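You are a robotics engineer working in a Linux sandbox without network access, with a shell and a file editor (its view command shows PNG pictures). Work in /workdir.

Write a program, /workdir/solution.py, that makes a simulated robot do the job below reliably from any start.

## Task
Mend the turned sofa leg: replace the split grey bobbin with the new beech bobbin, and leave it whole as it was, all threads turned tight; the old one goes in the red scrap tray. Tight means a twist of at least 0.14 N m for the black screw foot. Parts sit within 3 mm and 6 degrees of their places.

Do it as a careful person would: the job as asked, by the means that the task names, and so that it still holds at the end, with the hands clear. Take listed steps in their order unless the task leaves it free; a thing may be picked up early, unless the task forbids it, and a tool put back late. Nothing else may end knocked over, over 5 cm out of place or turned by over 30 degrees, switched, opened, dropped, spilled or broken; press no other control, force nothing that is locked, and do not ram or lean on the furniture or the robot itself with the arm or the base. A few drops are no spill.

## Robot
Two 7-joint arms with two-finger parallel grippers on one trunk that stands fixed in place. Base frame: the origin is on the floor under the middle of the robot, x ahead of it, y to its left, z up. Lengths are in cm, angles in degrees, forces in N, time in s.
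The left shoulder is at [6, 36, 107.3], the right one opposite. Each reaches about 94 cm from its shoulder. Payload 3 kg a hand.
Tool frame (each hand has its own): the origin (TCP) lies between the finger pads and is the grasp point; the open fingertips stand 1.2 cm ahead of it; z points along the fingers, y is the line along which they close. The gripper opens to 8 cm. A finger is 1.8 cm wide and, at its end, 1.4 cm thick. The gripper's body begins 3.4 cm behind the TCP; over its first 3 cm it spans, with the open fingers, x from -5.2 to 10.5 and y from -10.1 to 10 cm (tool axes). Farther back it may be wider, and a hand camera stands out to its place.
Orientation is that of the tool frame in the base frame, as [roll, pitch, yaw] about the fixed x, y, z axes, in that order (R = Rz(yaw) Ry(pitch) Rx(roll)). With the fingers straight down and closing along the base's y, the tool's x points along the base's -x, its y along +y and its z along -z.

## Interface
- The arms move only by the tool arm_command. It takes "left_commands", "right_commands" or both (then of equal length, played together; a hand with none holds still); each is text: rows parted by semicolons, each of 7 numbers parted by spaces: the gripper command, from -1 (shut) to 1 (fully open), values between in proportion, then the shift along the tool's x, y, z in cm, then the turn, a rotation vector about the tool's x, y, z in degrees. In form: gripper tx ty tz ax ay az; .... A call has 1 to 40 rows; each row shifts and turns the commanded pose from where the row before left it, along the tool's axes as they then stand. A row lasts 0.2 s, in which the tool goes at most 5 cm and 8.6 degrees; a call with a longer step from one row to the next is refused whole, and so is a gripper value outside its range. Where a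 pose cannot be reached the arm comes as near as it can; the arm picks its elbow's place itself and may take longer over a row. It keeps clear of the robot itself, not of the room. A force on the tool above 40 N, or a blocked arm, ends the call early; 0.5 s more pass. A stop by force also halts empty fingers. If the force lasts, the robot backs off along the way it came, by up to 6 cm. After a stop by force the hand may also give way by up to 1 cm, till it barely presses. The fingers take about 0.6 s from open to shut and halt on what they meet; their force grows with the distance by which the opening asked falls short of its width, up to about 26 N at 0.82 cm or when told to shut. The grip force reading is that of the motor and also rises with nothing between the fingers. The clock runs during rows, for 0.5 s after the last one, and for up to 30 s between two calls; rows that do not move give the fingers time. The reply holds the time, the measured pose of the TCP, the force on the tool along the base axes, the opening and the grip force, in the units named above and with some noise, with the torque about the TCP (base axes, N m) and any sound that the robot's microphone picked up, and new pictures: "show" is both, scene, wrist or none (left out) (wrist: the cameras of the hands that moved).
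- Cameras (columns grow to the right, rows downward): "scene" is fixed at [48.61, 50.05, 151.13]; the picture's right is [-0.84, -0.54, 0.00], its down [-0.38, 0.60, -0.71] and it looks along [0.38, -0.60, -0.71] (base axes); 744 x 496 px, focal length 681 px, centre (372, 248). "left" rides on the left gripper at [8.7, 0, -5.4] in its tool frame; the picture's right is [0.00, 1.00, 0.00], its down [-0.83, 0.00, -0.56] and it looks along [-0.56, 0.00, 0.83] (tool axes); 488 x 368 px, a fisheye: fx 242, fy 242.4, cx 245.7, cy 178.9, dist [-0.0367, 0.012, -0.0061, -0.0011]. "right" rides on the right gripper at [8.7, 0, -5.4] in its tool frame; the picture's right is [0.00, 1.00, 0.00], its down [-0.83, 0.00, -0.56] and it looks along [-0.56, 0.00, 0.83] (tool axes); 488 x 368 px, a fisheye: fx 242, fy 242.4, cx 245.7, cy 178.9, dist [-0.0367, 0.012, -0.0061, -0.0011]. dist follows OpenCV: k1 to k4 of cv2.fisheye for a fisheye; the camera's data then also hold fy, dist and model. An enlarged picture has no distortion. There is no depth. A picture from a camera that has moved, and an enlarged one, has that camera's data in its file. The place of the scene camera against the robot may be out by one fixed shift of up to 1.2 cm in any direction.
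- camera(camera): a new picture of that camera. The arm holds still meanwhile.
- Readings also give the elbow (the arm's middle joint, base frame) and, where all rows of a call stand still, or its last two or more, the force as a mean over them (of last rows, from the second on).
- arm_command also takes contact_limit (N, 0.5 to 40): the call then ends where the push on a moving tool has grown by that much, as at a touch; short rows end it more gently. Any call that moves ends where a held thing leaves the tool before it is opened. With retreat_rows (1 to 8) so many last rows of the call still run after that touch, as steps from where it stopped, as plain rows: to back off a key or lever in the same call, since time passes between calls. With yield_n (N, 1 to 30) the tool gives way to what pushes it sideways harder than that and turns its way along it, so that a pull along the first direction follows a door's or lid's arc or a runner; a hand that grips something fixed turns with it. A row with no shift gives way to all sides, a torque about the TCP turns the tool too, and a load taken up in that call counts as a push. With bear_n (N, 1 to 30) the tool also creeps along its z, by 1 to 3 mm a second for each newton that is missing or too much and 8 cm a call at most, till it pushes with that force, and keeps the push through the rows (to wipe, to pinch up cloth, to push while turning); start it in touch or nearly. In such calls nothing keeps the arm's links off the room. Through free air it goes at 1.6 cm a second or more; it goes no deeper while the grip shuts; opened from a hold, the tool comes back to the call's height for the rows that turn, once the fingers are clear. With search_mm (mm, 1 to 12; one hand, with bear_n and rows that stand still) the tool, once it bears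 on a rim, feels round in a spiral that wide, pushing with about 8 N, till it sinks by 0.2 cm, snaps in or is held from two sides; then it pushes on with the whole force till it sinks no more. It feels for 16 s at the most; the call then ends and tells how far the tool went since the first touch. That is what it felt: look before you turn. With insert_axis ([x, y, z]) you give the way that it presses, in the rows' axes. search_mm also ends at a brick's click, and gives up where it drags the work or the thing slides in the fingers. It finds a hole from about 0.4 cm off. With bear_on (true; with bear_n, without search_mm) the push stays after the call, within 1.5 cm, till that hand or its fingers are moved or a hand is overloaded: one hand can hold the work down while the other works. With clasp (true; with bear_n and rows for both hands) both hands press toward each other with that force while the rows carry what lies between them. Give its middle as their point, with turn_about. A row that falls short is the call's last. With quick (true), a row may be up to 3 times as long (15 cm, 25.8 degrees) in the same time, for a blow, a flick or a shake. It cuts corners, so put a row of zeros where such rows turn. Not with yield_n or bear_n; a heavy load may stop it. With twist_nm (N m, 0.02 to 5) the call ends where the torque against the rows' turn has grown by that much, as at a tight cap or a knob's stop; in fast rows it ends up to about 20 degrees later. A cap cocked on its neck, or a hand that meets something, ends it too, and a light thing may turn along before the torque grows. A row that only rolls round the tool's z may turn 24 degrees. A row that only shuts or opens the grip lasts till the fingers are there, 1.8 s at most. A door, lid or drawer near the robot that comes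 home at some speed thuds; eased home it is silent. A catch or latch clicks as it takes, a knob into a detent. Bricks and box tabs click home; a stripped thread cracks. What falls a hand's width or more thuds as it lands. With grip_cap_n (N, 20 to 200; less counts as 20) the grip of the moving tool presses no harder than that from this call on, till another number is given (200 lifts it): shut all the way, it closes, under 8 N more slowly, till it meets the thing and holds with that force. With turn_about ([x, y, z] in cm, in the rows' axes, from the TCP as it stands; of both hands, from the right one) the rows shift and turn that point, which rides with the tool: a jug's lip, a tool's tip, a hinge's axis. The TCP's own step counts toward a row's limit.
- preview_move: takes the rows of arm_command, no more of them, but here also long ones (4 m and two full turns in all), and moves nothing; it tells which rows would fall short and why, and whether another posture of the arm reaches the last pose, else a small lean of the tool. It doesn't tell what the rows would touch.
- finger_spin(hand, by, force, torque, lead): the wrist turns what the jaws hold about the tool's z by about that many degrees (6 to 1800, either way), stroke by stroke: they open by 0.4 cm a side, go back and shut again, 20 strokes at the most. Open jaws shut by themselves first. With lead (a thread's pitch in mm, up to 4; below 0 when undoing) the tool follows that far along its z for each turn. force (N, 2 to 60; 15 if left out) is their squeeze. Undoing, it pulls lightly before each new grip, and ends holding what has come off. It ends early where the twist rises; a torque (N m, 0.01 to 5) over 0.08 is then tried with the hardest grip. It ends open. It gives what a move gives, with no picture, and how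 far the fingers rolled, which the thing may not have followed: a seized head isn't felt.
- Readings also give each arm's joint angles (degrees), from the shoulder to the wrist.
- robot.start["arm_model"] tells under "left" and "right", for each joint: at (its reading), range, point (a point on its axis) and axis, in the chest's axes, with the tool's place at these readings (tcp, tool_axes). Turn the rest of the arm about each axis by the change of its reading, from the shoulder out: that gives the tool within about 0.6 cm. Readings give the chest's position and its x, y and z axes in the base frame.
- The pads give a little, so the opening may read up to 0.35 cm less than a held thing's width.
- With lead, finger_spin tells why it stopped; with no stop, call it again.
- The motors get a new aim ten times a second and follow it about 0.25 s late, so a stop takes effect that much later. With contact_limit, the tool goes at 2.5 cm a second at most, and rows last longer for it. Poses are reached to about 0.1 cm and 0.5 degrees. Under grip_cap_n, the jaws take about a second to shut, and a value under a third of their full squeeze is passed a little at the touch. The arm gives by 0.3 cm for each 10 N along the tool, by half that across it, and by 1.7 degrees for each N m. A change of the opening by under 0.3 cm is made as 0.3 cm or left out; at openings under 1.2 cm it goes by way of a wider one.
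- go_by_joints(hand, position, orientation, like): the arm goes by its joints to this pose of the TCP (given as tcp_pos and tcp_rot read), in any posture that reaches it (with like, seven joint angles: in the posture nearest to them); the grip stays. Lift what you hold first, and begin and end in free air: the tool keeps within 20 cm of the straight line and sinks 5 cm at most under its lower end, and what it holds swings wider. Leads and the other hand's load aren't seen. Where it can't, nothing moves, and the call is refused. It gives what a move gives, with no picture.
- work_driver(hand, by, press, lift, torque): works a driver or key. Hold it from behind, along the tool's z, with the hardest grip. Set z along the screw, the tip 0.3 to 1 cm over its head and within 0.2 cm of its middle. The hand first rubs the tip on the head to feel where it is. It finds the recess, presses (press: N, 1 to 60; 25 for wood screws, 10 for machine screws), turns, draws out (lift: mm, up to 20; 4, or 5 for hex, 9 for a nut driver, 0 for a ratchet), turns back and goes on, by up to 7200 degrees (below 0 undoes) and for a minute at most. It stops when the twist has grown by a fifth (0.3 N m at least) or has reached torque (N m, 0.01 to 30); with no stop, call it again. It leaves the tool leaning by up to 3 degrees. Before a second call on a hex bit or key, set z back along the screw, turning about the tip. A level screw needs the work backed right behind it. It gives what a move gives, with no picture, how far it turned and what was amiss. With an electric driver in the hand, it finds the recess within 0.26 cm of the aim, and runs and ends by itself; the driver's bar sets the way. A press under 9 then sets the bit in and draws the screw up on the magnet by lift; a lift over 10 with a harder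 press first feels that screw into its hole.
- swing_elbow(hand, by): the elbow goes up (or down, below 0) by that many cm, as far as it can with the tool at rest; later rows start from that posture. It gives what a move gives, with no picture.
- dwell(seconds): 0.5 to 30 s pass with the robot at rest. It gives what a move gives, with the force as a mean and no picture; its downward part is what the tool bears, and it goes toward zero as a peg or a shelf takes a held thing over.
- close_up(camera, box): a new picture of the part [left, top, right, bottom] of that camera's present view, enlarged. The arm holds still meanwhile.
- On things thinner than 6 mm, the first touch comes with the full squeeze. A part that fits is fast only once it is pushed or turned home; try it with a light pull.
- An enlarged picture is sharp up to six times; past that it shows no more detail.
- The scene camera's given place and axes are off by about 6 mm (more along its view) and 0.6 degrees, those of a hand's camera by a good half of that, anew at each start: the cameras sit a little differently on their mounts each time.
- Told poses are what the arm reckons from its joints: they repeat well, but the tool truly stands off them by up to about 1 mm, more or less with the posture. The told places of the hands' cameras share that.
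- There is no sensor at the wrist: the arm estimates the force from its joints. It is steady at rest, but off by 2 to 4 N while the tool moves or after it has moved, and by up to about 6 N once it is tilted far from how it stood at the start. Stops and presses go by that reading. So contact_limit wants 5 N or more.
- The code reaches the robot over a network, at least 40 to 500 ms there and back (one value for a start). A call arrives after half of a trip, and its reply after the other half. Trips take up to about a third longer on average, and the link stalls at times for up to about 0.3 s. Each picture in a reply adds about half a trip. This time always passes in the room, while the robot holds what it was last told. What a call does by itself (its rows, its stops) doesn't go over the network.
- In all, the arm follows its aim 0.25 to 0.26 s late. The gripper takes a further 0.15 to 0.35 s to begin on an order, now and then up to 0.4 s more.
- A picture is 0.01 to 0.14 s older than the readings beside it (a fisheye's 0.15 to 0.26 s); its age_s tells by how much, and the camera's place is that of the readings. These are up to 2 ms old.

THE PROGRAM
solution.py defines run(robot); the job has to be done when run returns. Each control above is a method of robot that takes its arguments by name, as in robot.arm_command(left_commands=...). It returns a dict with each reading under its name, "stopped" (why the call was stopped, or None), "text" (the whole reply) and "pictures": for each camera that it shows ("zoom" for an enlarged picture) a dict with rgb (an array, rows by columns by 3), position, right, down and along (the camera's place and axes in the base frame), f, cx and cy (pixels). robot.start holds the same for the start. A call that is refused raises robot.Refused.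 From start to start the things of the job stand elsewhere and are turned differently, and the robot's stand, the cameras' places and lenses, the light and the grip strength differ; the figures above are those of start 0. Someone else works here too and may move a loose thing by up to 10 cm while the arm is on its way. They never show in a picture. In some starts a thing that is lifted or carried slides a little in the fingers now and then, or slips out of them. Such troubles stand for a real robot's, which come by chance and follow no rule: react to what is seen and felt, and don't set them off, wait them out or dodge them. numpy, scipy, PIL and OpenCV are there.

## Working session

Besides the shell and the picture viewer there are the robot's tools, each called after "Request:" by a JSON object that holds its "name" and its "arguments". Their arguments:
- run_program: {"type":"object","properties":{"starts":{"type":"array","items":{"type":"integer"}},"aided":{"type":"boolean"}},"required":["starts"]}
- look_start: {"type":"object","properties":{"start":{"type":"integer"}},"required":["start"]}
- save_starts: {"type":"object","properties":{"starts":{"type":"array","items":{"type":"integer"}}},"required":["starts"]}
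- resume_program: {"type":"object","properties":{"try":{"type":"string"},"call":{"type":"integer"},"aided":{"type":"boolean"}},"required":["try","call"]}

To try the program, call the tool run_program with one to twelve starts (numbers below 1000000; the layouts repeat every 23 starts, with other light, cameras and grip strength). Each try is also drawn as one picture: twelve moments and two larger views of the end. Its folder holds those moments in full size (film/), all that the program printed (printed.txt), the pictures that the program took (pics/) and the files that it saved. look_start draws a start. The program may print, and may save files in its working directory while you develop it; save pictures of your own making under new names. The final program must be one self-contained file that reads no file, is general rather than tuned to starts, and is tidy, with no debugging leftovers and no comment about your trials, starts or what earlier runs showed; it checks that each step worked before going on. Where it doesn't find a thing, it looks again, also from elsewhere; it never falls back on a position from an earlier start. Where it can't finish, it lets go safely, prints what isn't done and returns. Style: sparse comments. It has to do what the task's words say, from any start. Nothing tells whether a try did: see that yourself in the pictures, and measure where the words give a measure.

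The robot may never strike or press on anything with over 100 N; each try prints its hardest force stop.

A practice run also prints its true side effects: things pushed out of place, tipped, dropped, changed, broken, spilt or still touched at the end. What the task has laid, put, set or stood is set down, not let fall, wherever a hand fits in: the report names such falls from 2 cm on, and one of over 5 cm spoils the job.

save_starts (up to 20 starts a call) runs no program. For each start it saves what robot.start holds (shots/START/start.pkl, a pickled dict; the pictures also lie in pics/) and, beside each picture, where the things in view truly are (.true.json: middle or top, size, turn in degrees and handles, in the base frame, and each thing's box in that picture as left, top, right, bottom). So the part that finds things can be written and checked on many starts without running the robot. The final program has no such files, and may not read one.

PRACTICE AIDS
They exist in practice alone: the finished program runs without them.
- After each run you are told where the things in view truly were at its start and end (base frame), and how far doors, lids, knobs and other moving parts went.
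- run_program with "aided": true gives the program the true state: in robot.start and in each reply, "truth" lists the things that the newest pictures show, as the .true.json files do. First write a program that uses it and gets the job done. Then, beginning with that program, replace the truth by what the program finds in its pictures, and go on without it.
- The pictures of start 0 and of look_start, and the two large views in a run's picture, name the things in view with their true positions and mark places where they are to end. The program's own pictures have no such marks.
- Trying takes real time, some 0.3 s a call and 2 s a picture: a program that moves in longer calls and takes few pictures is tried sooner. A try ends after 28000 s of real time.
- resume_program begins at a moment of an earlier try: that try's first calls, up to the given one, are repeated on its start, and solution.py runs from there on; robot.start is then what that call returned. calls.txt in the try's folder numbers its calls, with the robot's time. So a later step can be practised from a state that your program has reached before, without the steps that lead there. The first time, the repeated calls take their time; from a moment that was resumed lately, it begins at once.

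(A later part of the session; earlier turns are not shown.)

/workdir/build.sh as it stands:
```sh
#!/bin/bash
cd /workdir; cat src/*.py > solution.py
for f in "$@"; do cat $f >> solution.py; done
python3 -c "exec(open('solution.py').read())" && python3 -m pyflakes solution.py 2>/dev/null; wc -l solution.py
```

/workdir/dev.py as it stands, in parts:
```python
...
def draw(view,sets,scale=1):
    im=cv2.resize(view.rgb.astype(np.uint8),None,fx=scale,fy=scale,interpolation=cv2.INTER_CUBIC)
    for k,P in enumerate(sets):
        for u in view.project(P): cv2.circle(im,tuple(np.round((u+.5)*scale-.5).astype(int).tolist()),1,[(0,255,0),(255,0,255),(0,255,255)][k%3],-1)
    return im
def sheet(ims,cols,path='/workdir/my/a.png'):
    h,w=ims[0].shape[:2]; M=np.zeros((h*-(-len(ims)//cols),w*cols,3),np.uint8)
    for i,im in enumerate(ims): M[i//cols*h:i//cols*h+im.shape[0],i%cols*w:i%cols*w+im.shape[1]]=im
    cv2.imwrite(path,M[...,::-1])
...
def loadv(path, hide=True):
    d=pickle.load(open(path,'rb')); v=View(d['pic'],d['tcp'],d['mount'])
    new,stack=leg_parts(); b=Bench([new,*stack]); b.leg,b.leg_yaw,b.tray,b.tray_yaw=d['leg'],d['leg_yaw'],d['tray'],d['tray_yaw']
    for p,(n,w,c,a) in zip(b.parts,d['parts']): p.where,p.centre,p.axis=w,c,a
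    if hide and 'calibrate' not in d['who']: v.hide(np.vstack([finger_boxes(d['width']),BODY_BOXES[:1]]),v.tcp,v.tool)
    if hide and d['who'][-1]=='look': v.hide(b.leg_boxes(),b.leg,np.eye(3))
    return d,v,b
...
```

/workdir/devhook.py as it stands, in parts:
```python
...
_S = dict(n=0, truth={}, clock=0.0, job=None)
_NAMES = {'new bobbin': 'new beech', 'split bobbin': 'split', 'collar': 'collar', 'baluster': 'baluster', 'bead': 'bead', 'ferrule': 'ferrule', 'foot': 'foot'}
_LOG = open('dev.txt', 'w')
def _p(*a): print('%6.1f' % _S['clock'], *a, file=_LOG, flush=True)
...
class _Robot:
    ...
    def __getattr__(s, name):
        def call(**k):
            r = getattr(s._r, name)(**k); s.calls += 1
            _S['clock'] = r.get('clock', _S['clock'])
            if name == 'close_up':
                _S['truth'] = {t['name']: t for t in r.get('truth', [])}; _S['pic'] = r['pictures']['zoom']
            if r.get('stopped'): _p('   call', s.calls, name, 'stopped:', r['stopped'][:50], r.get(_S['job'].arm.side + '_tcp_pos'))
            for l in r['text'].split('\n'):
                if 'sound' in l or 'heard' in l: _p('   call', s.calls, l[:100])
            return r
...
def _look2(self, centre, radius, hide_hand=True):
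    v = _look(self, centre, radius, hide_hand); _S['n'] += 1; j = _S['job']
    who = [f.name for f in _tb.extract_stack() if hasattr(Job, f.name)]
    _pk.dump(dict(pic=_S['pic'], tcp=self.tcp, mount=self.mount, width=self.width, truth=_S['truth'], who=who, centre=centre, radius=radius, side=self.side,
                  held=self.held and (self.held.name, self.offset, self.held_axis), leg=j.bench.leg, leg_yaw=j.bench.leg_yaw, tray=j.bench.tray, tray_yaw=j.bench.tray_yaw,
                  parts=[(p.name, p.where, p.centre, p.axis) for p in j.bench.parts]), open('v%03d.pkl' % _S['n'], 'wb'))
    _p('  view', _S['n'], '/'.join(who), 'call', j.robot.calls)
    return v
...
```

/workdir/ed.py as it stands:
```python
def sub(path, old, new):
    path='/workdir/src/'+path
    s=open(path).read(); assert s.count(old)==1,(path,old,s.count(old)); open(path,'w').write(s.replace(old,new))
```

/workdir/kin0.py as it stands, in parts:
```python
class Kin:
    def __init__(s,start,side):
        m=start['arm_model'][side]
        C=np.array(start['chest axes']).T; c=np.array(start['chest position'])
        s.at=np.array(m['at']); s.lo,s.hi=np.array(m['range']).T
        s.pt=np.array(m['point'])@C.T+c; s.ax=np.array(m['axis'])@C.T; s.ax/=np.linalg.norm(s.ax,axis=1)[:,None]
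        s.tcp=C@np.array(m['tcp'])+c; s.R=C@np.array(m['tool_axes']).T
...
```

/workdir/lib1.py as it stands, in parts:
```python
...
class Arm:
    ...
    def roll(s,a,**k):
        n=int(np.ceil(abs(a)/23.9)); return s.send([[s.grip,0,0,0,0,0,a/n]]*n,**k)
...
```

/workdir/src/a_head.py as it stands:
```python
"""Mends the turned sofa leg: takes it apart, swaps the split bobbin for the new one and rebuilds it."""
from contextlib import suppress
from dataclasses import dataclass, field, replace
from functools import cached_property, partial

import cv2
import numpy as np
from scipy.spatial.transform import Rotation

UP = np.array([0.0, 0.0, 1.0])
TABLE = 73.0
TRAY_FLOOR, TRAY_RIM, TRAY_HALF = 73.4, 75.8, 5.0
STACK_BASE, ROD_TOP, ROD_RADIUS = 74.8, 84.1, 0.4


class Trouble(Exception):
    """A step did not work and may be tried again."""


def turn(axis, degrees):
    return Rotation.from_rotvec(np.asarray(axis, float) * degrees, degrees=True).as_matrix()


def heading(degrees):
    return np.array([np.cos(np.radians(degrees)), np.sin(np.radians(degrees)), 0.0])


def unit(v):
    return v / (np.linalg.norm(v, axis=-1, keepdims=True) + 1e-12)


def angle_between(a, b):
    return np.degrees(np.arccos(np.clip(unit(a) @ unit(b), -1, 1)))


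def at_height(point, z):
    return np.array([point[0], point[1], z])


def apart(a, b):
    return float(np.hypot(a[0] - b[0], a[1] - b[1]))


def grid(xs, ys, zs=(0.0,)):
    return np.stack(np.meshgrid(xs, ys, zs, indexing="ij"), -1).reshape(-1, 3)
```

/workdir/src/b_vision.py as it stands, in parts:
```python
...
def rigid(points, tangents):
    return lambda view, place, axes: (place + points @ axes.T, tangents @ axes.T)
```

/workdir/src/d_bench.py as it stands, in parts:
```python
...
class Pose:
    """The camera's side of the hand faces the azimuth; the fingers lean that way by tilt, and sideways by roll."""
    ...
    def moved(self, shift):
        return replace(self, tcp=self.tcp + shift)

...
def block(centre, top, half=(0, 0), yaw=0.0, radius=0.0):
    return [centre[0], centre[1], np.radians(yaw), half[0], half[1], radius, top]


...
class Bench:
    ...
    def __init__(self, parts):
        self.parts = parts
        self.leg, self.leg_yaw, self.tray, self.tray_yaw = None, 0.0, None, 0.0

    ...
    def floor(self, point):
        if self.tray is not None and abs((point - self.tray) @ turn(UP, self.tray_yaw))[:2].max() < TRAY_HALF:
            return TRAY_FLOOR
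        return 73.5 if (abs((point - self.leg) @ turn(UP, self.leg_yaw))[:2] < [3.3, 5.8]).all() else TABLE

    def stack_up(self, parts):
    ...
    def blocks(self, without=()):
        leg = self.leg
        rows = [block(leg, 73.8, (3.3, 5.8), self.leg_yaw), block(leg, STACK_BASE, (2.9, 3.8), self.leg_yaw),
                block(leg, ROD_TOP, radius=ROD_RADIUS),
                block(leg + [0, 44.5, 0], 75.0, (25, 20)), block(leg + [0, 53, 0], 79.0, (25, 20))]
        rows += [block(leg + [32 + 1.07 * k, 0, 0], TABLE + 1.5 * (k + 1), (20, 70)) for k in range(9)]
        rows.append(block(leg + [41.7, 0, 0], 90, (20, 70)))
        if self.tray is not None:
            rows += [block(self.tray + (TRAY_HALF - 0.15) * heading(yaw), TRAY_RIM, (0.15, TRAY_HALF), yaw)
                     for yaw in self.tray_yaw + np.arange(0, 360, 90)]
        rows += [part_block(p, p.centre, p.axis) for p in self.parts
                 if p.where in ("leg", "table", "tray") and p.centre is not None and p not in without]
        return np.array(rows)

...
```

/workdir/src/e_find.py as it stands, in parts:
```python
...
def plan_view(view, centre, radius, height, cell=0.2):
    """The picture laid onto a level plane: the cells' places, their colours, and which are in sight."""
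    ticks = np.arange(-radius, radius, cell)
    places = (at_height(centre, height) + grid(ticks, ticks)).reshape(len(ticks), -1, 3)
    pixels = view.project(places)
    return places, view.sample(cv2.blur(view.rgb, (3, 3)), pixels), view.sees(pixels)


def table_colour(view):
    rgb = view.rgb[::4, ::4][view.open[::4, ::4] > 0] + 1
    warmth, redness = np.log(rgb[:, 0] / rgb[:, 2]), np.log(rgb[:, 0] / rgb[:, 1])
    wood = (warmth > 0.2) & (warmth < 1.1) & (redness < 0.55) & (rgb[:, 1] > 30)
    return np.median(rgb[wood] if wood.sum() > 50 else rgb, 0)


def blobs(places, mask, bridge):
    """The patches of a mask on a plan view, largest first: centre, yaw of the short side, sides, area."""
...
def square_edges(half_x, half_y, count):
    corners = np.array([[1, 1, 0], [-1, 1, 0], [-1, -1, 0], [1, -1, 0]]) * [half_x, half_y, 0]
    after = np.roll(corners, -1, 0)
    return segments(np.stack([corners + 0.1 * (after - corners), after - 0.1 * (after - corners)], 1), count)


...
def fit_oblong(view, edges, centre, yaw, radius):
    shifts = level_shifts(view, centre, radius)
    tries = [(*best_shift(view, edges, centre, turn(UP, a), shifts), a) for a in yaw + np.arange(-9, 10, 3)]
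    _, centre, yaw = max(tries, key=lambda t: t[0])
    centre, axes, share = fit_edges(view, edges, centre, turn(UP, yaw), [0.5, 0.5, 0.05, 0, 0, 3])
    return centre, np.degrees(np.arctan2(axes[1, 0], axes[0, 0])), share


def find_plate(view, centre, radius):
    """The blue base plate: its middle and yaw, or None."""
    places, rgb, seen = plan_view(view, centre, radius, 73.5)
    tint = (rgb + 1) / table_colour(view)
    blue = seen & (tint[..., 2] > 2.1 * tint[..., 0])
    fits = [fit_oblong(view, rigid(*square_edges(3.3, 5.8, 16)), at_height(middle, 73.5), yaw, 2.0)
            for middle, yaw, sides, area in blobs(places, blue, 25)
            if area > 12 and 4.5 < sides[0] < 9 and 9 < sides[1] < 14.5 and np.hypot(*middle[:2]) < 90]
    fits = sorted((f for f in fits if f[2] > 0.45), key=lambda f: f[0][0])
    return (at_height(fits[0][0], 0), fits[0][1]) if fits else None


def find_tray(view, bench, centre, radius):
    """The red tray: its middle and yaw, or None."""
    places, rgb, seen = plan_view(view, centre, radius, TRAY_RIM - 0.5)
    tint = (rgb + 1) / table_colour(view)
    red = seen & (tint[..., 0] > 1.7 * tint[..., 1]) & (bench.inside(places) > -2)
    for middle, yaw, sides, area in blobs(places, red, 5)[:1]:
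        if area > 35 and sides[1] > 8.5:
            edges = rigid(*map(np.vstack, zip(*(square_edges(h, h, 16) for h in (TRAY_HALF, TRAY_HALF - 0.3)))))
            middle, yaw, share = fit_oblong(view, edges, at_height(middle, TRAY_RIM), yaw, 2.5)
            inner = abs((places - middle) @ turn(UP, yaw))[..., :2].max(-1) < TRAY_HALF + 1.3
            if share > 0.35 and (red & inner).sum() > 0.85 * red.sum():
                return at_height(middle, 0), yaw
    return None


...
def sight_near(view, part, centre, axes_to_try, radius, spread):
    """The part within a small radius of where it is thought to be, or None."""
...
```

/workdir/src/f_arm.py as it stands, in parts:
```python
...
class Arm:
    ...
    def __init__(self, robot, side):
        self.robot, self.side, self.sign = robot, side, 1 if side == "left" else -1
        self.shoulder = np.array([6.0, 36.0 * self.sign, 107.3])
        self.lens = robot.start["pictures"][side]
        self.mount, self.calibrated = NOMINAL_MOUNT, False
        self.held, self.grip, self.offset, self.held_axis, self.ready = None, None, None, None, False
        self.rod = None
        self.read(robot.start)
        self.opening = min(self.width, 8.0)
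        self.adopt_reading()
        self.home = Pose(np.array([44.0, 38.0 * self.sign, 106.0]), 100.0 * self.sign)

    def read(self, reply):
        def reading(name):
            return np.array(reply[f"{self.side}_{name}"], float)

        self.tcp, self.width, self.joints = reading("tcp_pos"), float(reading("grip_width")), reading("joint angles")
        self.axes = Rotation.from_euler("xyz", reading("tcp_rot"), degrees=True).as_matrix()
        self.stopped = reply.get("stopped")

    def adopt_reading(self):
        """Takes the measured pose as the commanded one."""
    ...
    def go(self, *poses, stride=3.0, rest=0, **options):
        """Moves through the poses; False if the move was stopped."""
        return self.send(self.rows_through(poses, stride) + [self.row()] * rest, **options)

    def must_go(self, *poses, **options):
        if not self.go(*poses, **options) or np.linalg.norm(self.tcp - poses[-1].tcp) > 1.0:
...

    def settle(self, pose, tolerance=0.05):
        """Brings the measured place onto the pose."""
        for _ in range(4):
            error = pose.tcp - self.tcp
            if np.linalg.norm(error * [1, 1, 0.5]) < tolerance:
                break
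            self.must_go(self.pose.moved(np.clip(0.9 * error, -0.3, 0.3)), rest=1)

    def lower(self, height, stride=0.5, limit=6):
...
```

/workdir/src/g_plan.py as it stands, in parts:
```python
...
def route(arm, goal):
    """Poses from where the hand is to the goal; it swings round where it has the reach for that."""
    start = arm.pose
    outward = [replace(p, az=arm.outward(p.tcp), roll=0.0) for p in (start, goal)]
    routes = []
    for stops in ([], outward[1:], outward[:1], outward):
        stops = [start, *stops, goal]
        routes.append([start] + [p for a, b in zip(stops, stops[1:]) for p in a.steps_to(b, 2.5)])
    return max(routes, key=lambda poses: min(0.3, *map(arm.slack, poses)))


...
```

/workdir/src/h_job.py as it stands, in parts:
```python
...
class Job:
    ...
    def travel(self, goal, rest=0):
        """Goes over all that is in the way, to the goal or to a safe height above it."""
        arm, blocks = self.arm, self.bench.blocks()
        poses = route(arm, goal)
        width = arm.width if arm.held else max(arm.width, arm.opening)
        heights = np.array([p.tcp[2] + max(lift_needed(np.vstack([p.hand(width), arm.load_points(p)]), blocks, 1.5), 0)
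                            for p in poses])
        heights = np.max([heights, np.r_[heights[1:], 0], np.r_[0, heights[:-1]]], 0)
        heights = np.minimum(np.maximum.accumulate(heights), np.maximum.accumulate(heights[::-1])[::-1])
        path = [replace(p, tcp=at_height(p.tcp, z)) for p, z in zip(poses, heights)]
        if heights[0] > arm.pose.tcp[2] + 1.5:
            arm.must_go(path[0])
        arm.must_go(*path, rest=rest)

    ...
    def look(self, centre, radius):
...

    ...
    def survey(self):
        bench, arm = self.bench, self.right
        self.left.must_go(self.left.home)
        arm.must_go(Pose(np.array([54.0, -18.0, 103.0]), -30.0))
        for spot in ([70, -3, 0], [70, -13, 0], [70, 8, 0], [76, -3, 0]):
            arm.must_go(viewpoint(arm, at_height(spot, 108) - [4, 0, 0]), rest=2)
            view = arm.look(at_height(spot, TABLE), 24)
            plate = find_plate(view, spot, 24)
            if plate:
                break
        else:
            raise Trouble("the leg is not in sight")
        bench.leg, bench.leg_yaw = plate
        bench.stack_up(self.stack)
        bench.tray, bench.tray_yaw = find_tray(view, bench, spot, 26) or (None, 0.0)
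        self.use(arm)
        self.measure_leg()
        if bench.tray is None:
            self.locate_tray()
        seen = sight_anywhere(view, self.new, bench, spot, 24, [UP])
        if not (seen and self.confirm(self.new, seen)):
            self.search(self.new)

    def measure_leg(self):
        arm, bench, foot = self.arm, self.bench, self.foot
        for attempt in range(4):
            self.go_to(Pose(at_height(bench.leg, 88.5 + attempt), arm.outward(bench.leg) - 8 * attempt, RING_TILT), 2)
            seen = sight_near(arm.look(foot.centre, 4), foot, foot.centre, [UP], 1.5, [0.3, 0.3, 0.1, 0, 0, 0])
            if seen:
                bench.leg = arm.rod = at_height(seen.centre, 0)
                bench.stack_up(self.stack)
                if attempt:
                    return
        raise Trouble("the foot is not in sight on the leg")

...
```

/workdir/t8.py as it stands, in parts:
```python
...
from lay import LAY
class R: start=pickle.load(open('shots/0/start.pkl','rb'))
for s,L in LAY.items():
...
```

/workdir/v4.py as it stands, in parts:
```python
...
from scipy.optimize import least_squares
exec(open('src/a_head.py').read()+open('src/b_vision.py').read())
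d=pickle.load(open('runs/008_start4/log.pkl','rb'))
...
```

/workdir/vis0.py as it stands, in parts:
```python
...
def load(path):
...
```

View /workdir/runs/015_start6/film.png

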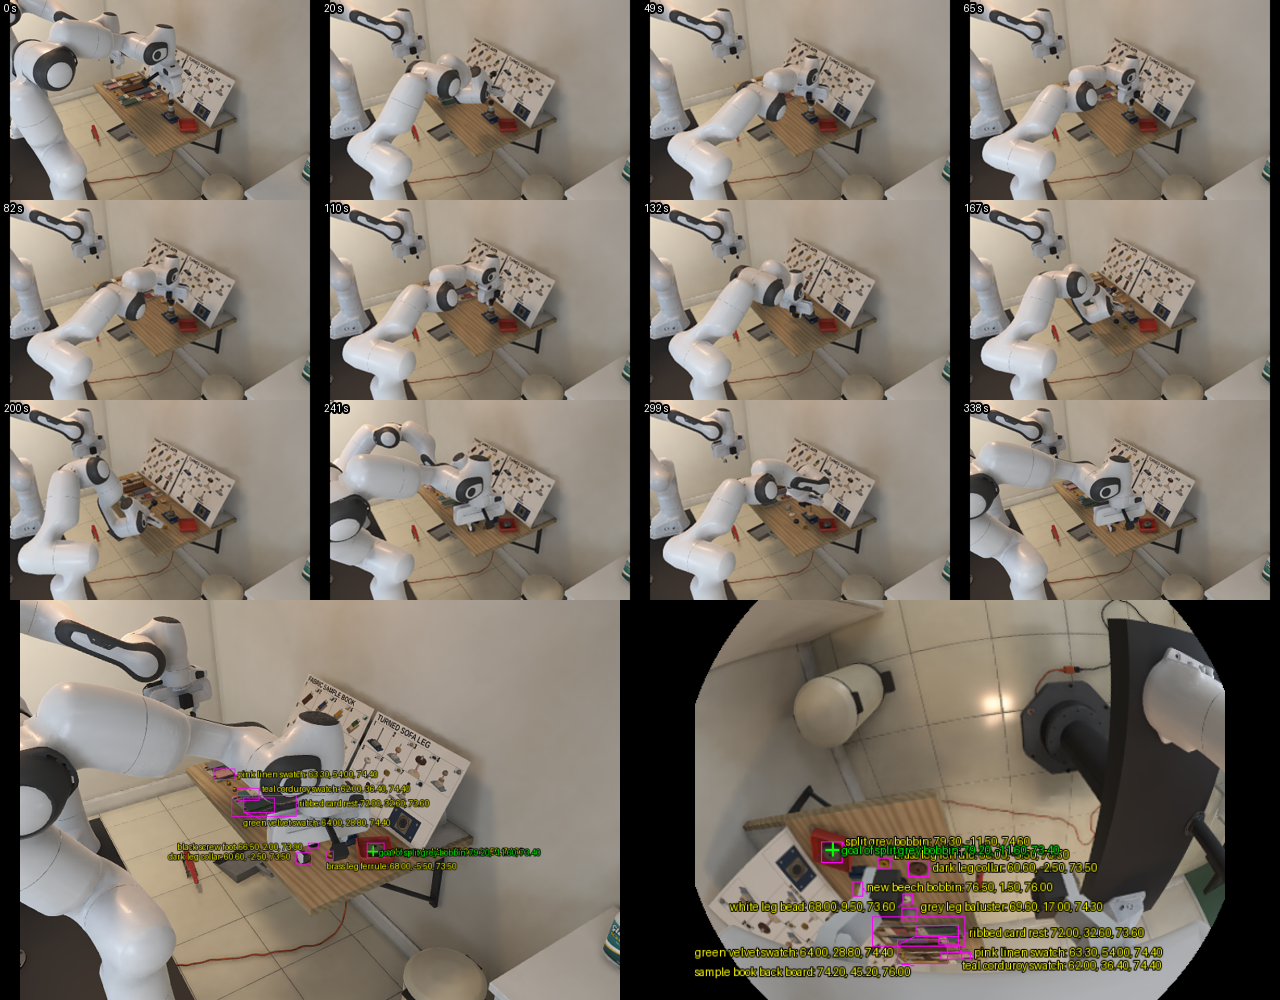

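```bash
cd /workdir && python3 - <<'EOF'
import pickle,numpy as np
s=pickle.load(open('shots/0/start.pkl','rb'))
m=s['arm_model']['right']
print(m if not isinstance(m,dict) else {k:v for k,v in m.items()})
s=open('devhook.py').read()
s=s.replace("""            if r.get('stopped'):""","""            a = _S['job'].arm; sd = a.side
            if name != 'close_up': print(s.calls, '%.1f' % _S['clock'], name[:5], sd[0], np.array(r[sd + '_tcp_pos']), 'err', np.array(r[sd + '_tcp_pos']) - a.pose.tcp, 'az%.0f t%.0f' % (a.pose.az, a.pose.tilt), np.round(r[sd + '_joint angles']).astype(int), np.round(r[sd + '_elbow']).astype(int), np.round(r[sd + '_wrist_force']).astype(int), r[sd + '_grip_width'], file=_JL, flush=True)
            if r.get('stopped'):""").replace("_LOG = open('dev.txt', 'w')","_LOG = open('dev.txt', 'w'); _JL = open('joints.txt', 'w')")
open('devhook.py','w').write(s)
EOF
./build.sh devhook.py
```

```text
{'at': [4.71, -19.09, 4.63, 129.88, 1.62, 69.15, 8.49], 'range': [[-164.0, 164.0], [-99.0, 99.0], [-164.0, 164.0], [6.0, 174.0], [-164.0, 164.0], [-33.0, 179.0], [-209.0, 119.0]], 'point': [[6.0, -36.0, 0.0], [6.0, -36.0, 0.0], [-4.3, -36.85, 29.86], [3.39, -35.55, 32.55], [41.75, -29.57, 26.6], [41.75, -29.57, 26.6], [50.46, -28.27, 15.9]], 'axis': [[0.0, 0.0, 1.0], [-0.0821, 0.9966, 0.0], [-0.3259, -0.0269, 0.945], [-0.1578, 0.9871, -0.0264], [0.9243, 0.1383, -0.3558], [-0.148, 0.989, 0.0], [0.0002, 0.0, -1.0]], 'slides': [False, False, False, False, False, False, False], 'tcp': [50.46, -28.27, 5.9], 'tool_axes': [[-1.0, -0.0003, -0.0002], [-0.0003, 1.0, 0.0], [0.0002, 0.0, -1.0]]}
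1293 solution.py
```

Request:
{"name": "run_program", "arguments": {"starts": [6], "aided": true}}

```text
start 6: the program ran to its end; ended at 346 s after 198 calls; force stops 0; side effects: none; picture: runs/016_start6/film.png
truly, at the start (base frame, cm): new beech bobbin middle [81.9, 18.1, 74.2], turned -26.0 degrees; dark leg collar middle [76.5, 1.5, 77.8], turned -90.0 degrees; grey leg baluster middle [76.5, 1.5, 79.6], turned -90.0 degrees; white leg bead middle [76.5, 1.5, 81.5], turned -90.0 degrees; brass leg ferrule middle [76.5, 1.5, 82.6], turned -90.0 degrees; black screw foot middle [76.5, 1.5, 84.1], turned -90.0 degrees; split grey bobbin middle [76.5, 1.5, 76.0], turned -90.0 degrees; scrap tray top [79.2, -11.6, 73.4], turned -118.0 degrees; green velvet swatch middle [64.0, 28.8, 74.4], turned -90.0 degrees; teal corduroy swatch middle [62.0, 36.4, 74.4], turned -90.0 degrees; brass post cap middle [60.0, 42.8, 73.6], turned -90.0 degrees; ribbed card rest middle [72.0, 32.6, 73.6], turned -90.0 degrees; red canvas swatch middle [78.0, 28.8, 74.4], turned -90.0 degrees; brass post cap middle [60.0, 47.6, 73.6], turned -90.0 degrees; blue twill swatch middle [78.2, 36.4, 74.4], turned -90.0 degrees; sample book back board middle [74.2, 45.2, 76.0], turned -90.0 degrees
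truly, at the end (base frame, cm): new beech bobbin middle [76.5, 1.5, 76.0], turned -39.0 degrees; dark leg collar middle [60.6, -2.3, 73.5], turned -91.0 degrees; grey leg baluster middle [69.5, 16.9, 74.3], turned -77.0 degrees; white leg bead middle [68.1, 9.5, 73.6], turned -86.0 degrees; brass leg ferrule middle [68.0, -5.6, 73.5], turned -92.0 degrees; black screw foot middle [66.6, 2.0, 73.9], turned 67.0 degrees; split grey bobbin middle [79.0, -11.7, 74.6], turned -76.0 degrees; scrap tray top [79.2, -11.6, 73.4], turned -118.0 degrees; teal corduroy swatch middle [62.0, 36.4, 74.4], turned -90.0 degrees; brass post cap middle [60.0, 42.8, 73.6], turned -90.0 degrees; brass post cap middle [60.0, 47.6, 73.6], turned -90.0 degrees; green velvet swatch middle [64.0, 28.8, 74.4], turned -90.0 degrees; pink linen swatch middle [63.3, 54.0, 74.4], turned -90.0 degrees; ribbed card rest middle [72.0, 32.6, 73.6], turned -90.0 degrees; sample book back board middle [74.2, 45.2, 76.0], turned -90.0 degrees
While trying to put on the collar: the right arm did not get where it should
While trying to put on the collar: the right arm did not get where it should
While trying to put on the collar: the right arm did not get where it should
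While trying to put on the collar: the right arm did not get where it should
While trying to put on the collar: the right arm did not get where it should
While trying to put on the collar: the right arm did not get where it should
While trying to put on the collar: the right arm did not get where it should
While trying to put on the collar: the right arm did not get where it should
Not done: put on the collar; put on the baluster; put on the bead; put on the ferrule; put on the foot; turn the foot tight
clock 345.6
```

```bash
cd /workdir && awk '$1<24 || ($1>58 && $1<170)' runs/016_start6/joints.txt | sed 's/  */ /g; s/\[ /[/g; s/arm_c //' | awk 'NR<18 || NR%2==0' | cut -c1-140
```

```text
1 2.6 r [54.51 -24.93 111.7 ] err [0.01 -0.02 -0.01] az-180 t0 [7 -10 6 124 1 67 12] [8 -35 140] [0 0 -1] 8.01
2 7.0 r [53.95 -18.02 103. ] err [-0.05 -0.02 0. ] az-30 t0 [18 -3 2 129 0 55 -130] [12 -34 139] [0 0 0] 8.01
3 9.8 r [62.3 -5.04 98.63] err [-0.03 -0.02 -0.03] az29 t34 [15 14 12 128 -16 4 -167] [20 -30 136] [2 -1 0] 8.01
5 11.8 r [62.06 -14.55 98.67] err [-0.02 -0.05 0.01] az21 t34 [7 8 12 137 -14 1 -169] [18 -33 137] [2 -2 0] 8.01
7 14.4 r [62.67 5.49 98.65] err [0.05 -0.03 -0.01] az36 t34 [22 22 13 115 -19 9 -166] [23 -27 134] [0 1 -1] 8.01
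9 18.1 r [76.39 1.43 92.5 ] err [-0.03 -0.09 -0.02] az28 t40 [21 43 6 94 -19 4 -166] [31 -25 125] [3 -1 -2] 3.5
11 20.0 r [76.4 1.47 90.54] err [-0.02 -0.05 0.03] az28 t40 [22 45 5 93 -20 2 -165] [32 -25 124] [3 -1 0] 3.5
12 21.1 r [76.43 1.43 88.51] err [0.01 -0.09 0.01] az28 t40 [22 47 4 92 -20 1 -164] [32 -25 123] [4 -1 -1] 3.5
14 23.0 r [76.51 1.46 89.52] err [-0.03 -0.05 0.02] az20 t40 [32 46 -7 92 -18 2 -153] [31 -22 123] [4 -1 -1] 3.5
15 24.2 r [76.52 1.43 89.49] err [-0.02 -0.08 -0.01] az20 t40 [32 46 -7 92 -18 2 -153] [31 -22 123] [4 -1 -1] 3.5
17 28.6 r [76.24 13.36 85.07] err [-0.02 -0.12 -0. ] az35 t34 [28 63 9 66 -16 18 -171] [33 -20 115] [0 -2 -2] 3.5
19 38.2 r [76.56 1.53 87.7 ] err [0.01 -0.01 0. ] az-252 t0 [38 67 -22 44 21 72 70] [33 -19 113] [-1 0 0] 4.48
20 39.4 r [76.58 1.48 87.73] err [0.03 -0.06 0.03] az-252 t0 [38 67 -24 44 24 72 93] [33 -19 113] [0 0 0] 4.48
21 41.4 r [76.55 1.5 84.64] err [0. -0.04 0.07] az-252 t0 [38 70 -24 44 24 70 93] [33 -19 111] [1 -1 1] 4.48
22 43.1 r [76.51 1.5 84.57] err [-0.04 -0.04 0. ] az-252 t0 [38 70 -24 44 24 70 93] [33 -19 111] [0 -2 1] 3.11
23 46.2 r [76.48 1.48 84.65] err [-0.07 -0.06 0.08] az38 t0 [22 68 14 45 -14 69 -186] [35 -22 112] [-4 1 2] 3.11
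59 117.9 r [76.5 1.5 85.27] err [-0.02 -0.12 -0.31] az38 t0 [17 69 25 44 -24 70 -183] [36 -23 112] [1 -1 -4] 3.04
60 119.4 r [76.5 1.5 85.27] err [-0.02 -0.12 0.04] az38 t0 [17 69 25 44 -24 70 -183] [36 -23 112] [-1 -2 3] 3.04
62 125.0 r [76.57 1.52 85.33] err [-0. -0.1 -0.02] az-252 t0 [33 68 -12 44 12 69 96] [34 -20 112] [0 -2 1] 4.44
64 129.9 r [76.51 1.51 85.34] err [-0.06 -0.11 -0.01] az38 t0 [17 70 25 43 -25 71 -183] [36 -23 111] [-3 -4 2] 3.04
66 132.5 r [76.55 1.53 87.66] err [-0.02 -0.09 -0.04] az38 t0 [17 68 25 43 -25 73 -182] [36 -23 113] [0 -2 1] 3.04
68 137.5 r [66.59 2.01 74.43] err [0.04 -0.03 -0.04] az32 t0 [15 59 21 81 -26 45 -166] [35 -25 117] [-1 -1 1] 3.04
70 140.1 r [66.54 1.99 78.52] err [-0.01 -0.05 -0.08] az32 t0 [14 54 23 83 -25 48 -167] [34 -26 120] [1 -1 -1] 4.44
73 144.8 r [76.42 1.35 83.72] err [-0.04 -0.15 0. ] az28 t40 [20 54 4 88 -37 -1 -149] [34 -25 119] [2 -1 -2] 3.85
75 146.8 r [76.52 1.41 83.78] err [-0.01 -0.15 -0.05] az28 t40 [20 54 5 87 -37 0 -149] [34 -25 119] [2 -1 -2] 3.85
77 148.9 r [76.49 1.54 83.8 ] err [0.01 -0.09 -0.04] az28 t40 [20 54 4 87 -37 0 -149] [34 -25 119] [3 -2 -2] 2.45
79 152.8 r [67.93 -5.63 78.96] err [-0.03 -0.13 -0.04] az26 t40 [39 50 -21 111 -34 -24 -139] [30 -20 122] [3 0 -2] 2.45
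81 156.3 r [67.98 -5.58 74.75] err [0.02 -0.08 0.01] az26 t40 [39 56 -21 108 -28 -26 -142] [31 -19 119] [4 -1 -3] 3.85
84 160.7 r [76.51 1.33 85.14] err [0.05 -0.17 0.04] az28 t40 [19 52 6 88 -40 0 -147] [34 -25 120] [3 -3 0] 4.65
86 164.1 r [76.45 1.4 82.58] err [-0.01 -0.1 0.02] az28 t40 [20 55 4 86 -40 -2 -146] [34 -25 119] [2 -1 -1] 3.18
88 168.2 r [68. 9.3 79.04] err [0.04 -0.19 0.04] az30 t40 [42 56 -13 92 -38 -9 -132] [30 -17 118] [3 0 0] 3.18
90 171.8 r [68.02 9.43 74.7 ] err [0.06 -0.06 0.04] az30 t40 [44 63 -16 87 -37 -11 -130] [31 -16 115] [2 -2 1] 4.69
93 176.1 r [76.47 1.41 87.12] err [0.01 -0.09 0.02] az28 t40 [18 50 8 89 -38 2 -150] [34 -26 122] [2 -2 -1] 5.49
95 180.7 r [76.44 1.44 80.02] err [-0.09 -0.13 0.03] az28 t40 [22 58 2 84 -39 -3 -146] [35 -24 117] [3 -1 -2] 5.49
97 183.9 r [76.38 1.27 87.3 ] err [-0.08 -0.23 0. ] az28 t40 [18 49 8 90 -40 2 -148] [34 -26 122] [2 -1 -2] 4.03
99 189.2 r [69.37 16.86 74.72] err [-0.1 -0.12 0.02] az40 t40 [32 71 5 69 -40 0 -148] [33 -18 110] [4 -1 1] 4.03
101 191.9 r [69.45 16.84 78.84] err [-0.02 -0.14 -0.06] az40 t40 [31 65 7 74 -41 2 -148] [33 -19 113] [4 -1 0] 5.49
104 199.2 r [76.22 1.27 78.98] err [-0.24 -0.23 -0.05] az28 t40 [23 60 0 84 -40 -4 -144] [35 -24 116] [2 -2 0] 5.81
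106 201.9 r [76.47 1.46 79. ] err [-0.2 -0.24 -0.04] az28 t40 [22 60 1 83 -40 -4 -144] [35 -24 116] [3 -1 0] 4.23
108 206.6 r [60.28 -2.65 78.95] err [-0.17 -0.16 -0.05] az20 t40 [65 50 -37 124 -22 -27 -129] [23 -12 123] [2 -1 -1] 4.13
110 210.2 r [60.26 -2.67 74.75] err [-0.19 -0.18 0. ] az20 t40 [64 57 -36 120 -19 -30 -127] [24 -11 119] [1 -1 -1] 5.74
113 214.8 r [76.25 1.34 82.36] err [-0.2 -0.19 -0.01] az4 t40 [48 57 -25 88 -16 4 -128] [29 -16 118] [4 0 -1] 6.33
115 218.5 r [76.41 1.45 76.87] err [-0.19 -0.2 -0.04] az4 t40 [47 65 -26 83 -16 2 -126] [30 -15 114] [2 -1 -3] 6.33
117 221.2 r [76.45 1.53 76.95] err [-0.19 -0.19 0.01] az4 t40 [47 65 -25 82 -16 2 -126] [30 -15 114] [2 -1 -3] 4.87
119 226.2 r [71.32 -14.23 92.23] err [-0.25 -0.16 0.05] az19 t34 [10 27 6 118 -23 1 -162] [27 -31 132] [3 0 -2] 4.87
122 232.3 r [79.01 -11.71 75.57] err [-0.19 -0.17 0.03] az18 t35 [15 59 0 89 -25 -4 -158] [36 -28 116] [2 -1 0] 4.87
124 234.8 r [78.98 -11.7 79.66] err [-0.22 -0.16 -0.04] az18 t35 [15 54 1 93 -21 -2 -162] [35 -28 119] [2 -1 -1] 5.56
126 238.1 r [71.19 -14.58 92.22] err [-0.22 -0.14 0.04] az18 t34 [9 27 6 118 -24 0 -160] [27 -32 132] [2 -1 -3] 5.56
129 248.7 l [76.55 1.57 92.23] err [0. 0.03 0.04] az-26 t40 [12 42 12 95 -42 5 -148] [32 29 125] [-2 0 1] 3.5
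132 253.6 l [81.92 18.19 78.95] err [0.01 -0.01 0.05] az-13 t40 [9 58 -2 88 -43 -7 -140] [37 31 117] [-2 2 2] 6.3
135 257.6 l [81.89 18.14 74.72] err [0. -0.01 0.1 ] az-13 t40 [12 64 -5 83 -42 -9 -138] [37 30 114] [0 1 2] 6.3
137 260.4 l [81.92 18.23 78.87] err [0.03 0.08 -0.03] az-13 t40 [10 58 -3 87 -44 -7 -138] [37 31 117] [-2 0 1] 4.83
139 264.2 l [73.5 3.03 86.57] err [0.01 -0. 0.07] az-26 t40 [21 44 -1 100 -45 -6 -139] [32 26 124] [-1 0 3] 4.83
142 268.3 l [76.54 1.54 85.18] err [0.09 -0. 0.4 ] az-26 t40 [18 50 4 91 -44 -1 -142] [34 26 121] [-1 1 2] 4.83
144 270.5 l [76.54 1.54 84.78] err [0. 0. 0.01] az-26 t40 [18 51 4 91 -44 -2 -142] [34 26 121] [-1 1 3] 4.83
147 276.2 l [76.51 1.54 76.43] err [-0.03 0. 0.05] az-26 t40 [23 62 -4 83 -44 -8 -138] [35 24 115] [-3 2 5] 4.83
149 278.9 l [76.39 1.55 87.08] err [-0.06 0.01 -0.02] az-26 t40 [15 48 8 92 -46 1 -142] [34 28 122] [0 1 1] 6.33
152 289.0 r [59.98 -2.6 80.38] err [-0.32 0.02 0.06] az20 t40 [29 38 -2 107 -134 6 -39] [29 -24 127] [3 0 -2] 5.56
155 292.0 r [60.02 -2.64 77.99] err [-0.25 -0.03 0.09] az20 t40 [28 41 0 106 -138 8 -35] [30 -23 126] [5 -1 -1] 5.56
157 295.0 r [60.15 -2.6 74.7 ] err [-0.36 -0.01 0.09] az20 t40 [26 45 2 104 -141 11 -34] [31 -23 124] [4 -1 -4] 5.56
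159 297.6 r [60.29 -2.59 74.69] err [-0.33 0.01 0.08] az20 t40 [26 45 2 103 -140 10 -34] [31 -23 124] [4 -1 -4] 4.13
161 301.2 r [73.24 -0.01 87.37] err [-0.3 0.05 0.07] az28 t40 [44 61 -38 63 -117 -31 -40] [32 -18 117] [3 0 -1] 4.13
164 304.4 r [74.9 0.79 86.47] err [-1.58 -0.73 0.16] az28 t40 [33 68 -17 41 -155 -33 -12] [34 -20 112] [3 0 -1] 4.13
166 306.6 r [73.54 -0.01 86.51] err [-0.03 0.02 -0. ] az28 t40 [33 60 -14 55 -156 -27 -16] [33 -21 116] [3 -1 0] 4.13
169 309.3 r [73.63 -0.04 87.26] err [0.08 -0.01 -0.06] az28 t40 [34 60 -16 55 -154 -28 -16] [33 -21 116] [6 -1 -2] 4.13
```

```bash
cd /workdir && cat > t7.py <<'EOF'
from dev import *
ims=[]
for n in (1,2,3):
    d,v,b=loadv('runs/016_start6/v%03d.pkl'%n); print(v.rgb.shape, table_colour(v))
    places, rgb, seen = plan_view(v, d['centre'], 24, 73.5)
    tint = (rgb + 1) / table_colour(v)
    blue = seen & (tint[..., 2] > 2.1 * tint[..., 0])
    print(blobs(places,blue,25)[:3])
    S=[]
    for middle,yaw,sides,area in blobs(places,blue,25)[:2]:
        f=fit_oblong(v, rigid(*square_edges(3.3, 5.8, 16)), at_height(middle, 73.5), yaw, 2.0); print(f); S.append(f[0]+square_edges(3.3, 5.8, 16)[0]@turn(UP,f[1]).T)
    ims.append(draw(v,S))
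sheet(ims,3)
EOF
python3 t7.py
```

```text
(488, 488, 3) [149. 118.  86.]
[(array([76.6, -2.7,  0. ]), 90.0, [2.999999761581421, 6.400001525878906], np.float64(15.12000000000043)), (array([92.4, -9.2,  0. ]), 0.0, [2.8000025749206543, 11.999998092651367], np.float64(13.920000000000396)), (array([75.65,  5.62,  0.  ]), 101.88867473602295, [2.410322666168213, 5.078157901763916], np.float64(7.600000000000216))]
(array([78.08, -1.31, 73.51]), np.float64(90.84170111290642), 0.5625)
(array([94.04, -8.64, 73.51]), np.float64(-0.12595309178315203), 0.59375)
(488, 488, 3) [157. 126.  92.]
[(array([76.5, -2.8,  0. ]), 90.0, [3.200000047683716, 6.1999969482421875], np.float64(15.960000000000454)), (array([ 92.5, -12.9,   0. ]), 0.0, [2.600005626678467, 2.999999523162842], np.float64(6.480000000000184)), (array([92.5, -4.1,  0. ]), 180.0, [2.600006103515625, 3.4000000953674316], np.float64(6.200000000000177))]
(array([76.72, -1.65, 73.5 ]), np.float64(91.46531870519281), 0.609375)
(array([ 92.74, -15.11,  73.5 ]), np.float64(-0.6017185514994252), 0.625)
(488, 488, 3) [139. 110.  79.]
[(array([76.5,  1.4,  0. ]), 180.0, [6.1999969482421875, 11.199999809265137], np.float64(25.480000000000725)), (array([92.4, -9.8,  0. ]), 180.0, [2.8000030517578125, 12.399999618530273], np.float64(17.680000000000504)), (array([92.27, 11.61,  0.  ]), 177.51049041748047, [1.6419249773025513, 5.664212226867676], np.float64(2.7600000000000784))]
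(array([76.42,  1.52, 73.52]), np.float64(179.61490094026837), 0.796875)
(array([94.01, -9.81, 73.5 ]), np.float64(179.48050001283747), 0.5)
```

View /workdir/my/a.png

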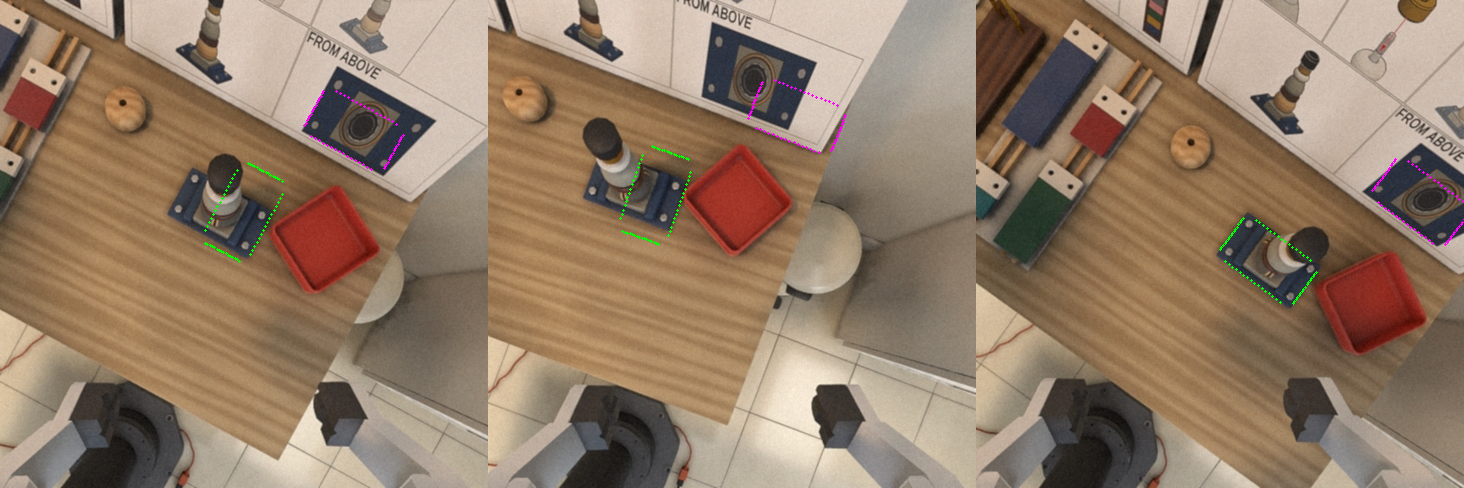

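```bash
cd /workdir && python3 - <<'EOF'
from ed import sub
s=open('src/e_find.py').read()
a=s.index('def find_plate'); b=s.index('def find_tray')
s=s[:a]+'''def find_plate(view, centre, radius):
    """The middle of the blue base plate, whose two ends show beside the leg, or None."""
    places, rgb, seen = plan_view(view, centre, radius, PLATE_TOP)
    tint = (rgb + 1) / table_colour(view)
    blue = cv2.blur((seen & (tint[..., 2] > 2.0 * tint[..., 0])).astype(np.float32), (15, 33))
    both = np.minimum(np.roll(blue, 21, 1), np.roll(blue, -21, 1)) * (np.hypot(places[..., 0], places[..., 1]) < 87)
    guess = places.reshape(-1, 3)[both.argmax()]
    middle, _, share = fit_oblong(view, rigid(*square_edges(*PLATE_HALF, 16)), guess, 0.0, 2.0)
    return at_height(middle, 0) if both.max() > 0.2 and share > 0.45 else None


'''+s[b:]
open('src/e_find.py','w').write(s)
sub('a_head.py','STACK_BASE, ROD_TOP','PLATE_TOP, PLATE_HALF, PLINTH_HALF = 73.5, (3.3, 5.8), (2.9, 3.8)\nSTACK_BASE, ROD_TOP')
sub('d_bench.py','self.leg, self.leg_yaw, self.tray, self.tray_yaw = None, 0.0, None, 0.0','self.leg, self.tray, self.tray_yaw = None, None, 0.0')
sub('d_bench.py','''        return 73.5 if (abs((point - self.leg) @ turn(UP, self.leg_yaw))[:2] < [3.3, 5.8]).all() else TABLE
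''','''        aside = abs(point - self.leg)[:2]
        return STACK_BASE if (aside < PLINTH_HALF).all() else PLATE_TOP if (aside < PLATE_HALF).all() else TABLE
''')
sub('d_bench.py','block(leg, 73.8, (3.3, 5.8), self.leg_yaw), block(leg, STACK_BASE, (2.9, 3.8), self.leg_yaw)','block(leg, PLATE_TOP + 0.3, PLATE_HALF), block(leg, STACK_BASE, PLINTH_HALF)')
sub('h_job.py','''            plate = find_plate(view, spot, 24)
            if plate:
                break
''','''            bench.leg = find_plate(view, spot, 24)
            if bench.leg is not None:
                break
''')
sub('h_job.py','        bench.leg, bench.leg_yaw = plate\n','')
sub('f_arm.py','106.0]), 100.0 * self.sign)','106.0]), 0.0)')
sub('f_arm.py','''        """Brings the measured place onto the pose."""
        for _ in range(4):
            error = pose.tcp - self.tcp
            if np.linalg.norm(error * [1, 1, 0.5]) < tolerance:
                break
            self.must_go(self.pose.moved(np.clip(0.9 * error, -0.3, 0.3)), rest=1)
''','''        """Brings the measured place onto the pose; later moves keep that correction."""
        for _ in range(4):
            if np.linalg.norm((pose.tcp - self.tcp) * [1, 1, 0.5]) < tolerance:
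                break
            self.aim = (self.tcp, self.aim[1])
            self.must_go(pose, rest=1)
        self.pose, self.aim = replace(self.pose, tcp=pose.tcp), (pose.tcp, self.aim[1])

    def straighten(self):
        """Goes home by the joints, into the usual posture."""
        angles = Rotation.from_matrix(self.home.axes).as_euler("xyz", degrees=True)
        self.read(self.robot.go_by_joints(hand=self.side, position=self.home.tcp.tolist(), orientation=angles.tolist(),
                                          like=[0, -20, 0, 140, 0, 60, -180]))
        self.adopt_reading()
''')
sub('g_plan.py','''    """Poses from where the hand is to the goal; it swings round where it has the reach for that."""
    start = arm.pose
    outward = [replace(p, az=arm.outward(p.tcp), roll=0.0) for p in (start, goal)]
    routes = []
    for stops in ([], outward[1:], outward[:1], outward):
        stops = [start, *stops, goal]
''','''    """Poses from where the hand is to the goal; wide turns are made on the spot, not while the hand tilts."""
    start = arm.pose
    outward = [replace(p, az=arm.outward(p.tcp), roll=0.0) for p in (start, goal)]
    choices = [[[turned]] if abs(turned.az - end.az) > 70 and abs(goal.tilt - start.tilt) > 10 else [[], [turned]]
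               for turned, end in zip(outward, (start, goal))]
    routes = []
    for first, last in product(*choices):
        stops = [start, *first, *last, goal]
''')
sub('a_head.py','import cached_property, partial\n','import cached_property, partial\nfrom itertools import product\n')
sub('h_job.py','''        arm, blocks = self.arm, self.bench.blocks()
        poses = route(arm, goal)
''','''        arm, blocks = self.arm, self.bench.blocks()
        if abs(arm.joints[4]) > 80:
            arm.go(replace(arm.pose, tcp=at_height(arm.tcp, 102)))
            arm.straighten()
        arm.aim = (arm.tcp, arm.axes)
        poses = route(arm, goal)
''')
sub('h_job.py','Pose(np.array([54.0, -18.0, 103.0]), -30.0)','Pose(np.array([54.0, -18.0, 103.0]), 10.0)')
s=open('devhook.py').read().replace("leg_yaw=j.bench.leg_yaw","leg_yaw=0"); open('devhook.py','w').write(s)
EOF
./build.sh devhook.py
cat > t7.py <<'EOF'
from dev import *
for f in sorted(glob.glob('runs/01[456]_*/v00[123].pkl')):
    d,v,b=loadv(f)
    if d['who']==['survey']: print(f,find_plate(v,d['centre'],24))
EOF
python3 t7.py
```

```text
1308 solution.py
runs/014_start1/v001.pkl [76.43  1.47  0.  ]
runs/014_start1/v002.pkl [76.5   1.35  0.  ]
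runs/015_start1/v001.pkl [76.43  1.48  0.  ]
runs/015_start6/v001.pkl [76.38  1.45  0.  ]
runs/015_start6/v002.pkl [76.03  1.21  0.  ]
runs/015_start6/v003.pkl [76.42  1.51  0.  ]
runs/016_start6/v001.pkl [76.38  1.43  0.  ]
runs/016_start6/v002.pkl [75.25  1.27  0.  ]
runs/016_start6/v003.pkl [76.42  1.53  0.  ]
```

```bash
cd /workdir && python3 - <<'EOF'
from ed import sub
sub('h_job.py','foot.centre, [UP], 1.5, [0.3, 0.3, 0.1, 0, 0, 0])','foot.centre, [UP], 2.2, [0.3, 0.3, 0.1, 0, 0, 0])')
sub('h_job.py','sight_near(arm.look(foot.centre, 4), foot','sight_near(arm.look(foot.centre, 4.5), foot')
EOF
./build.sh devhook.py; nproc
```

```text
1308 solution.py
2
```

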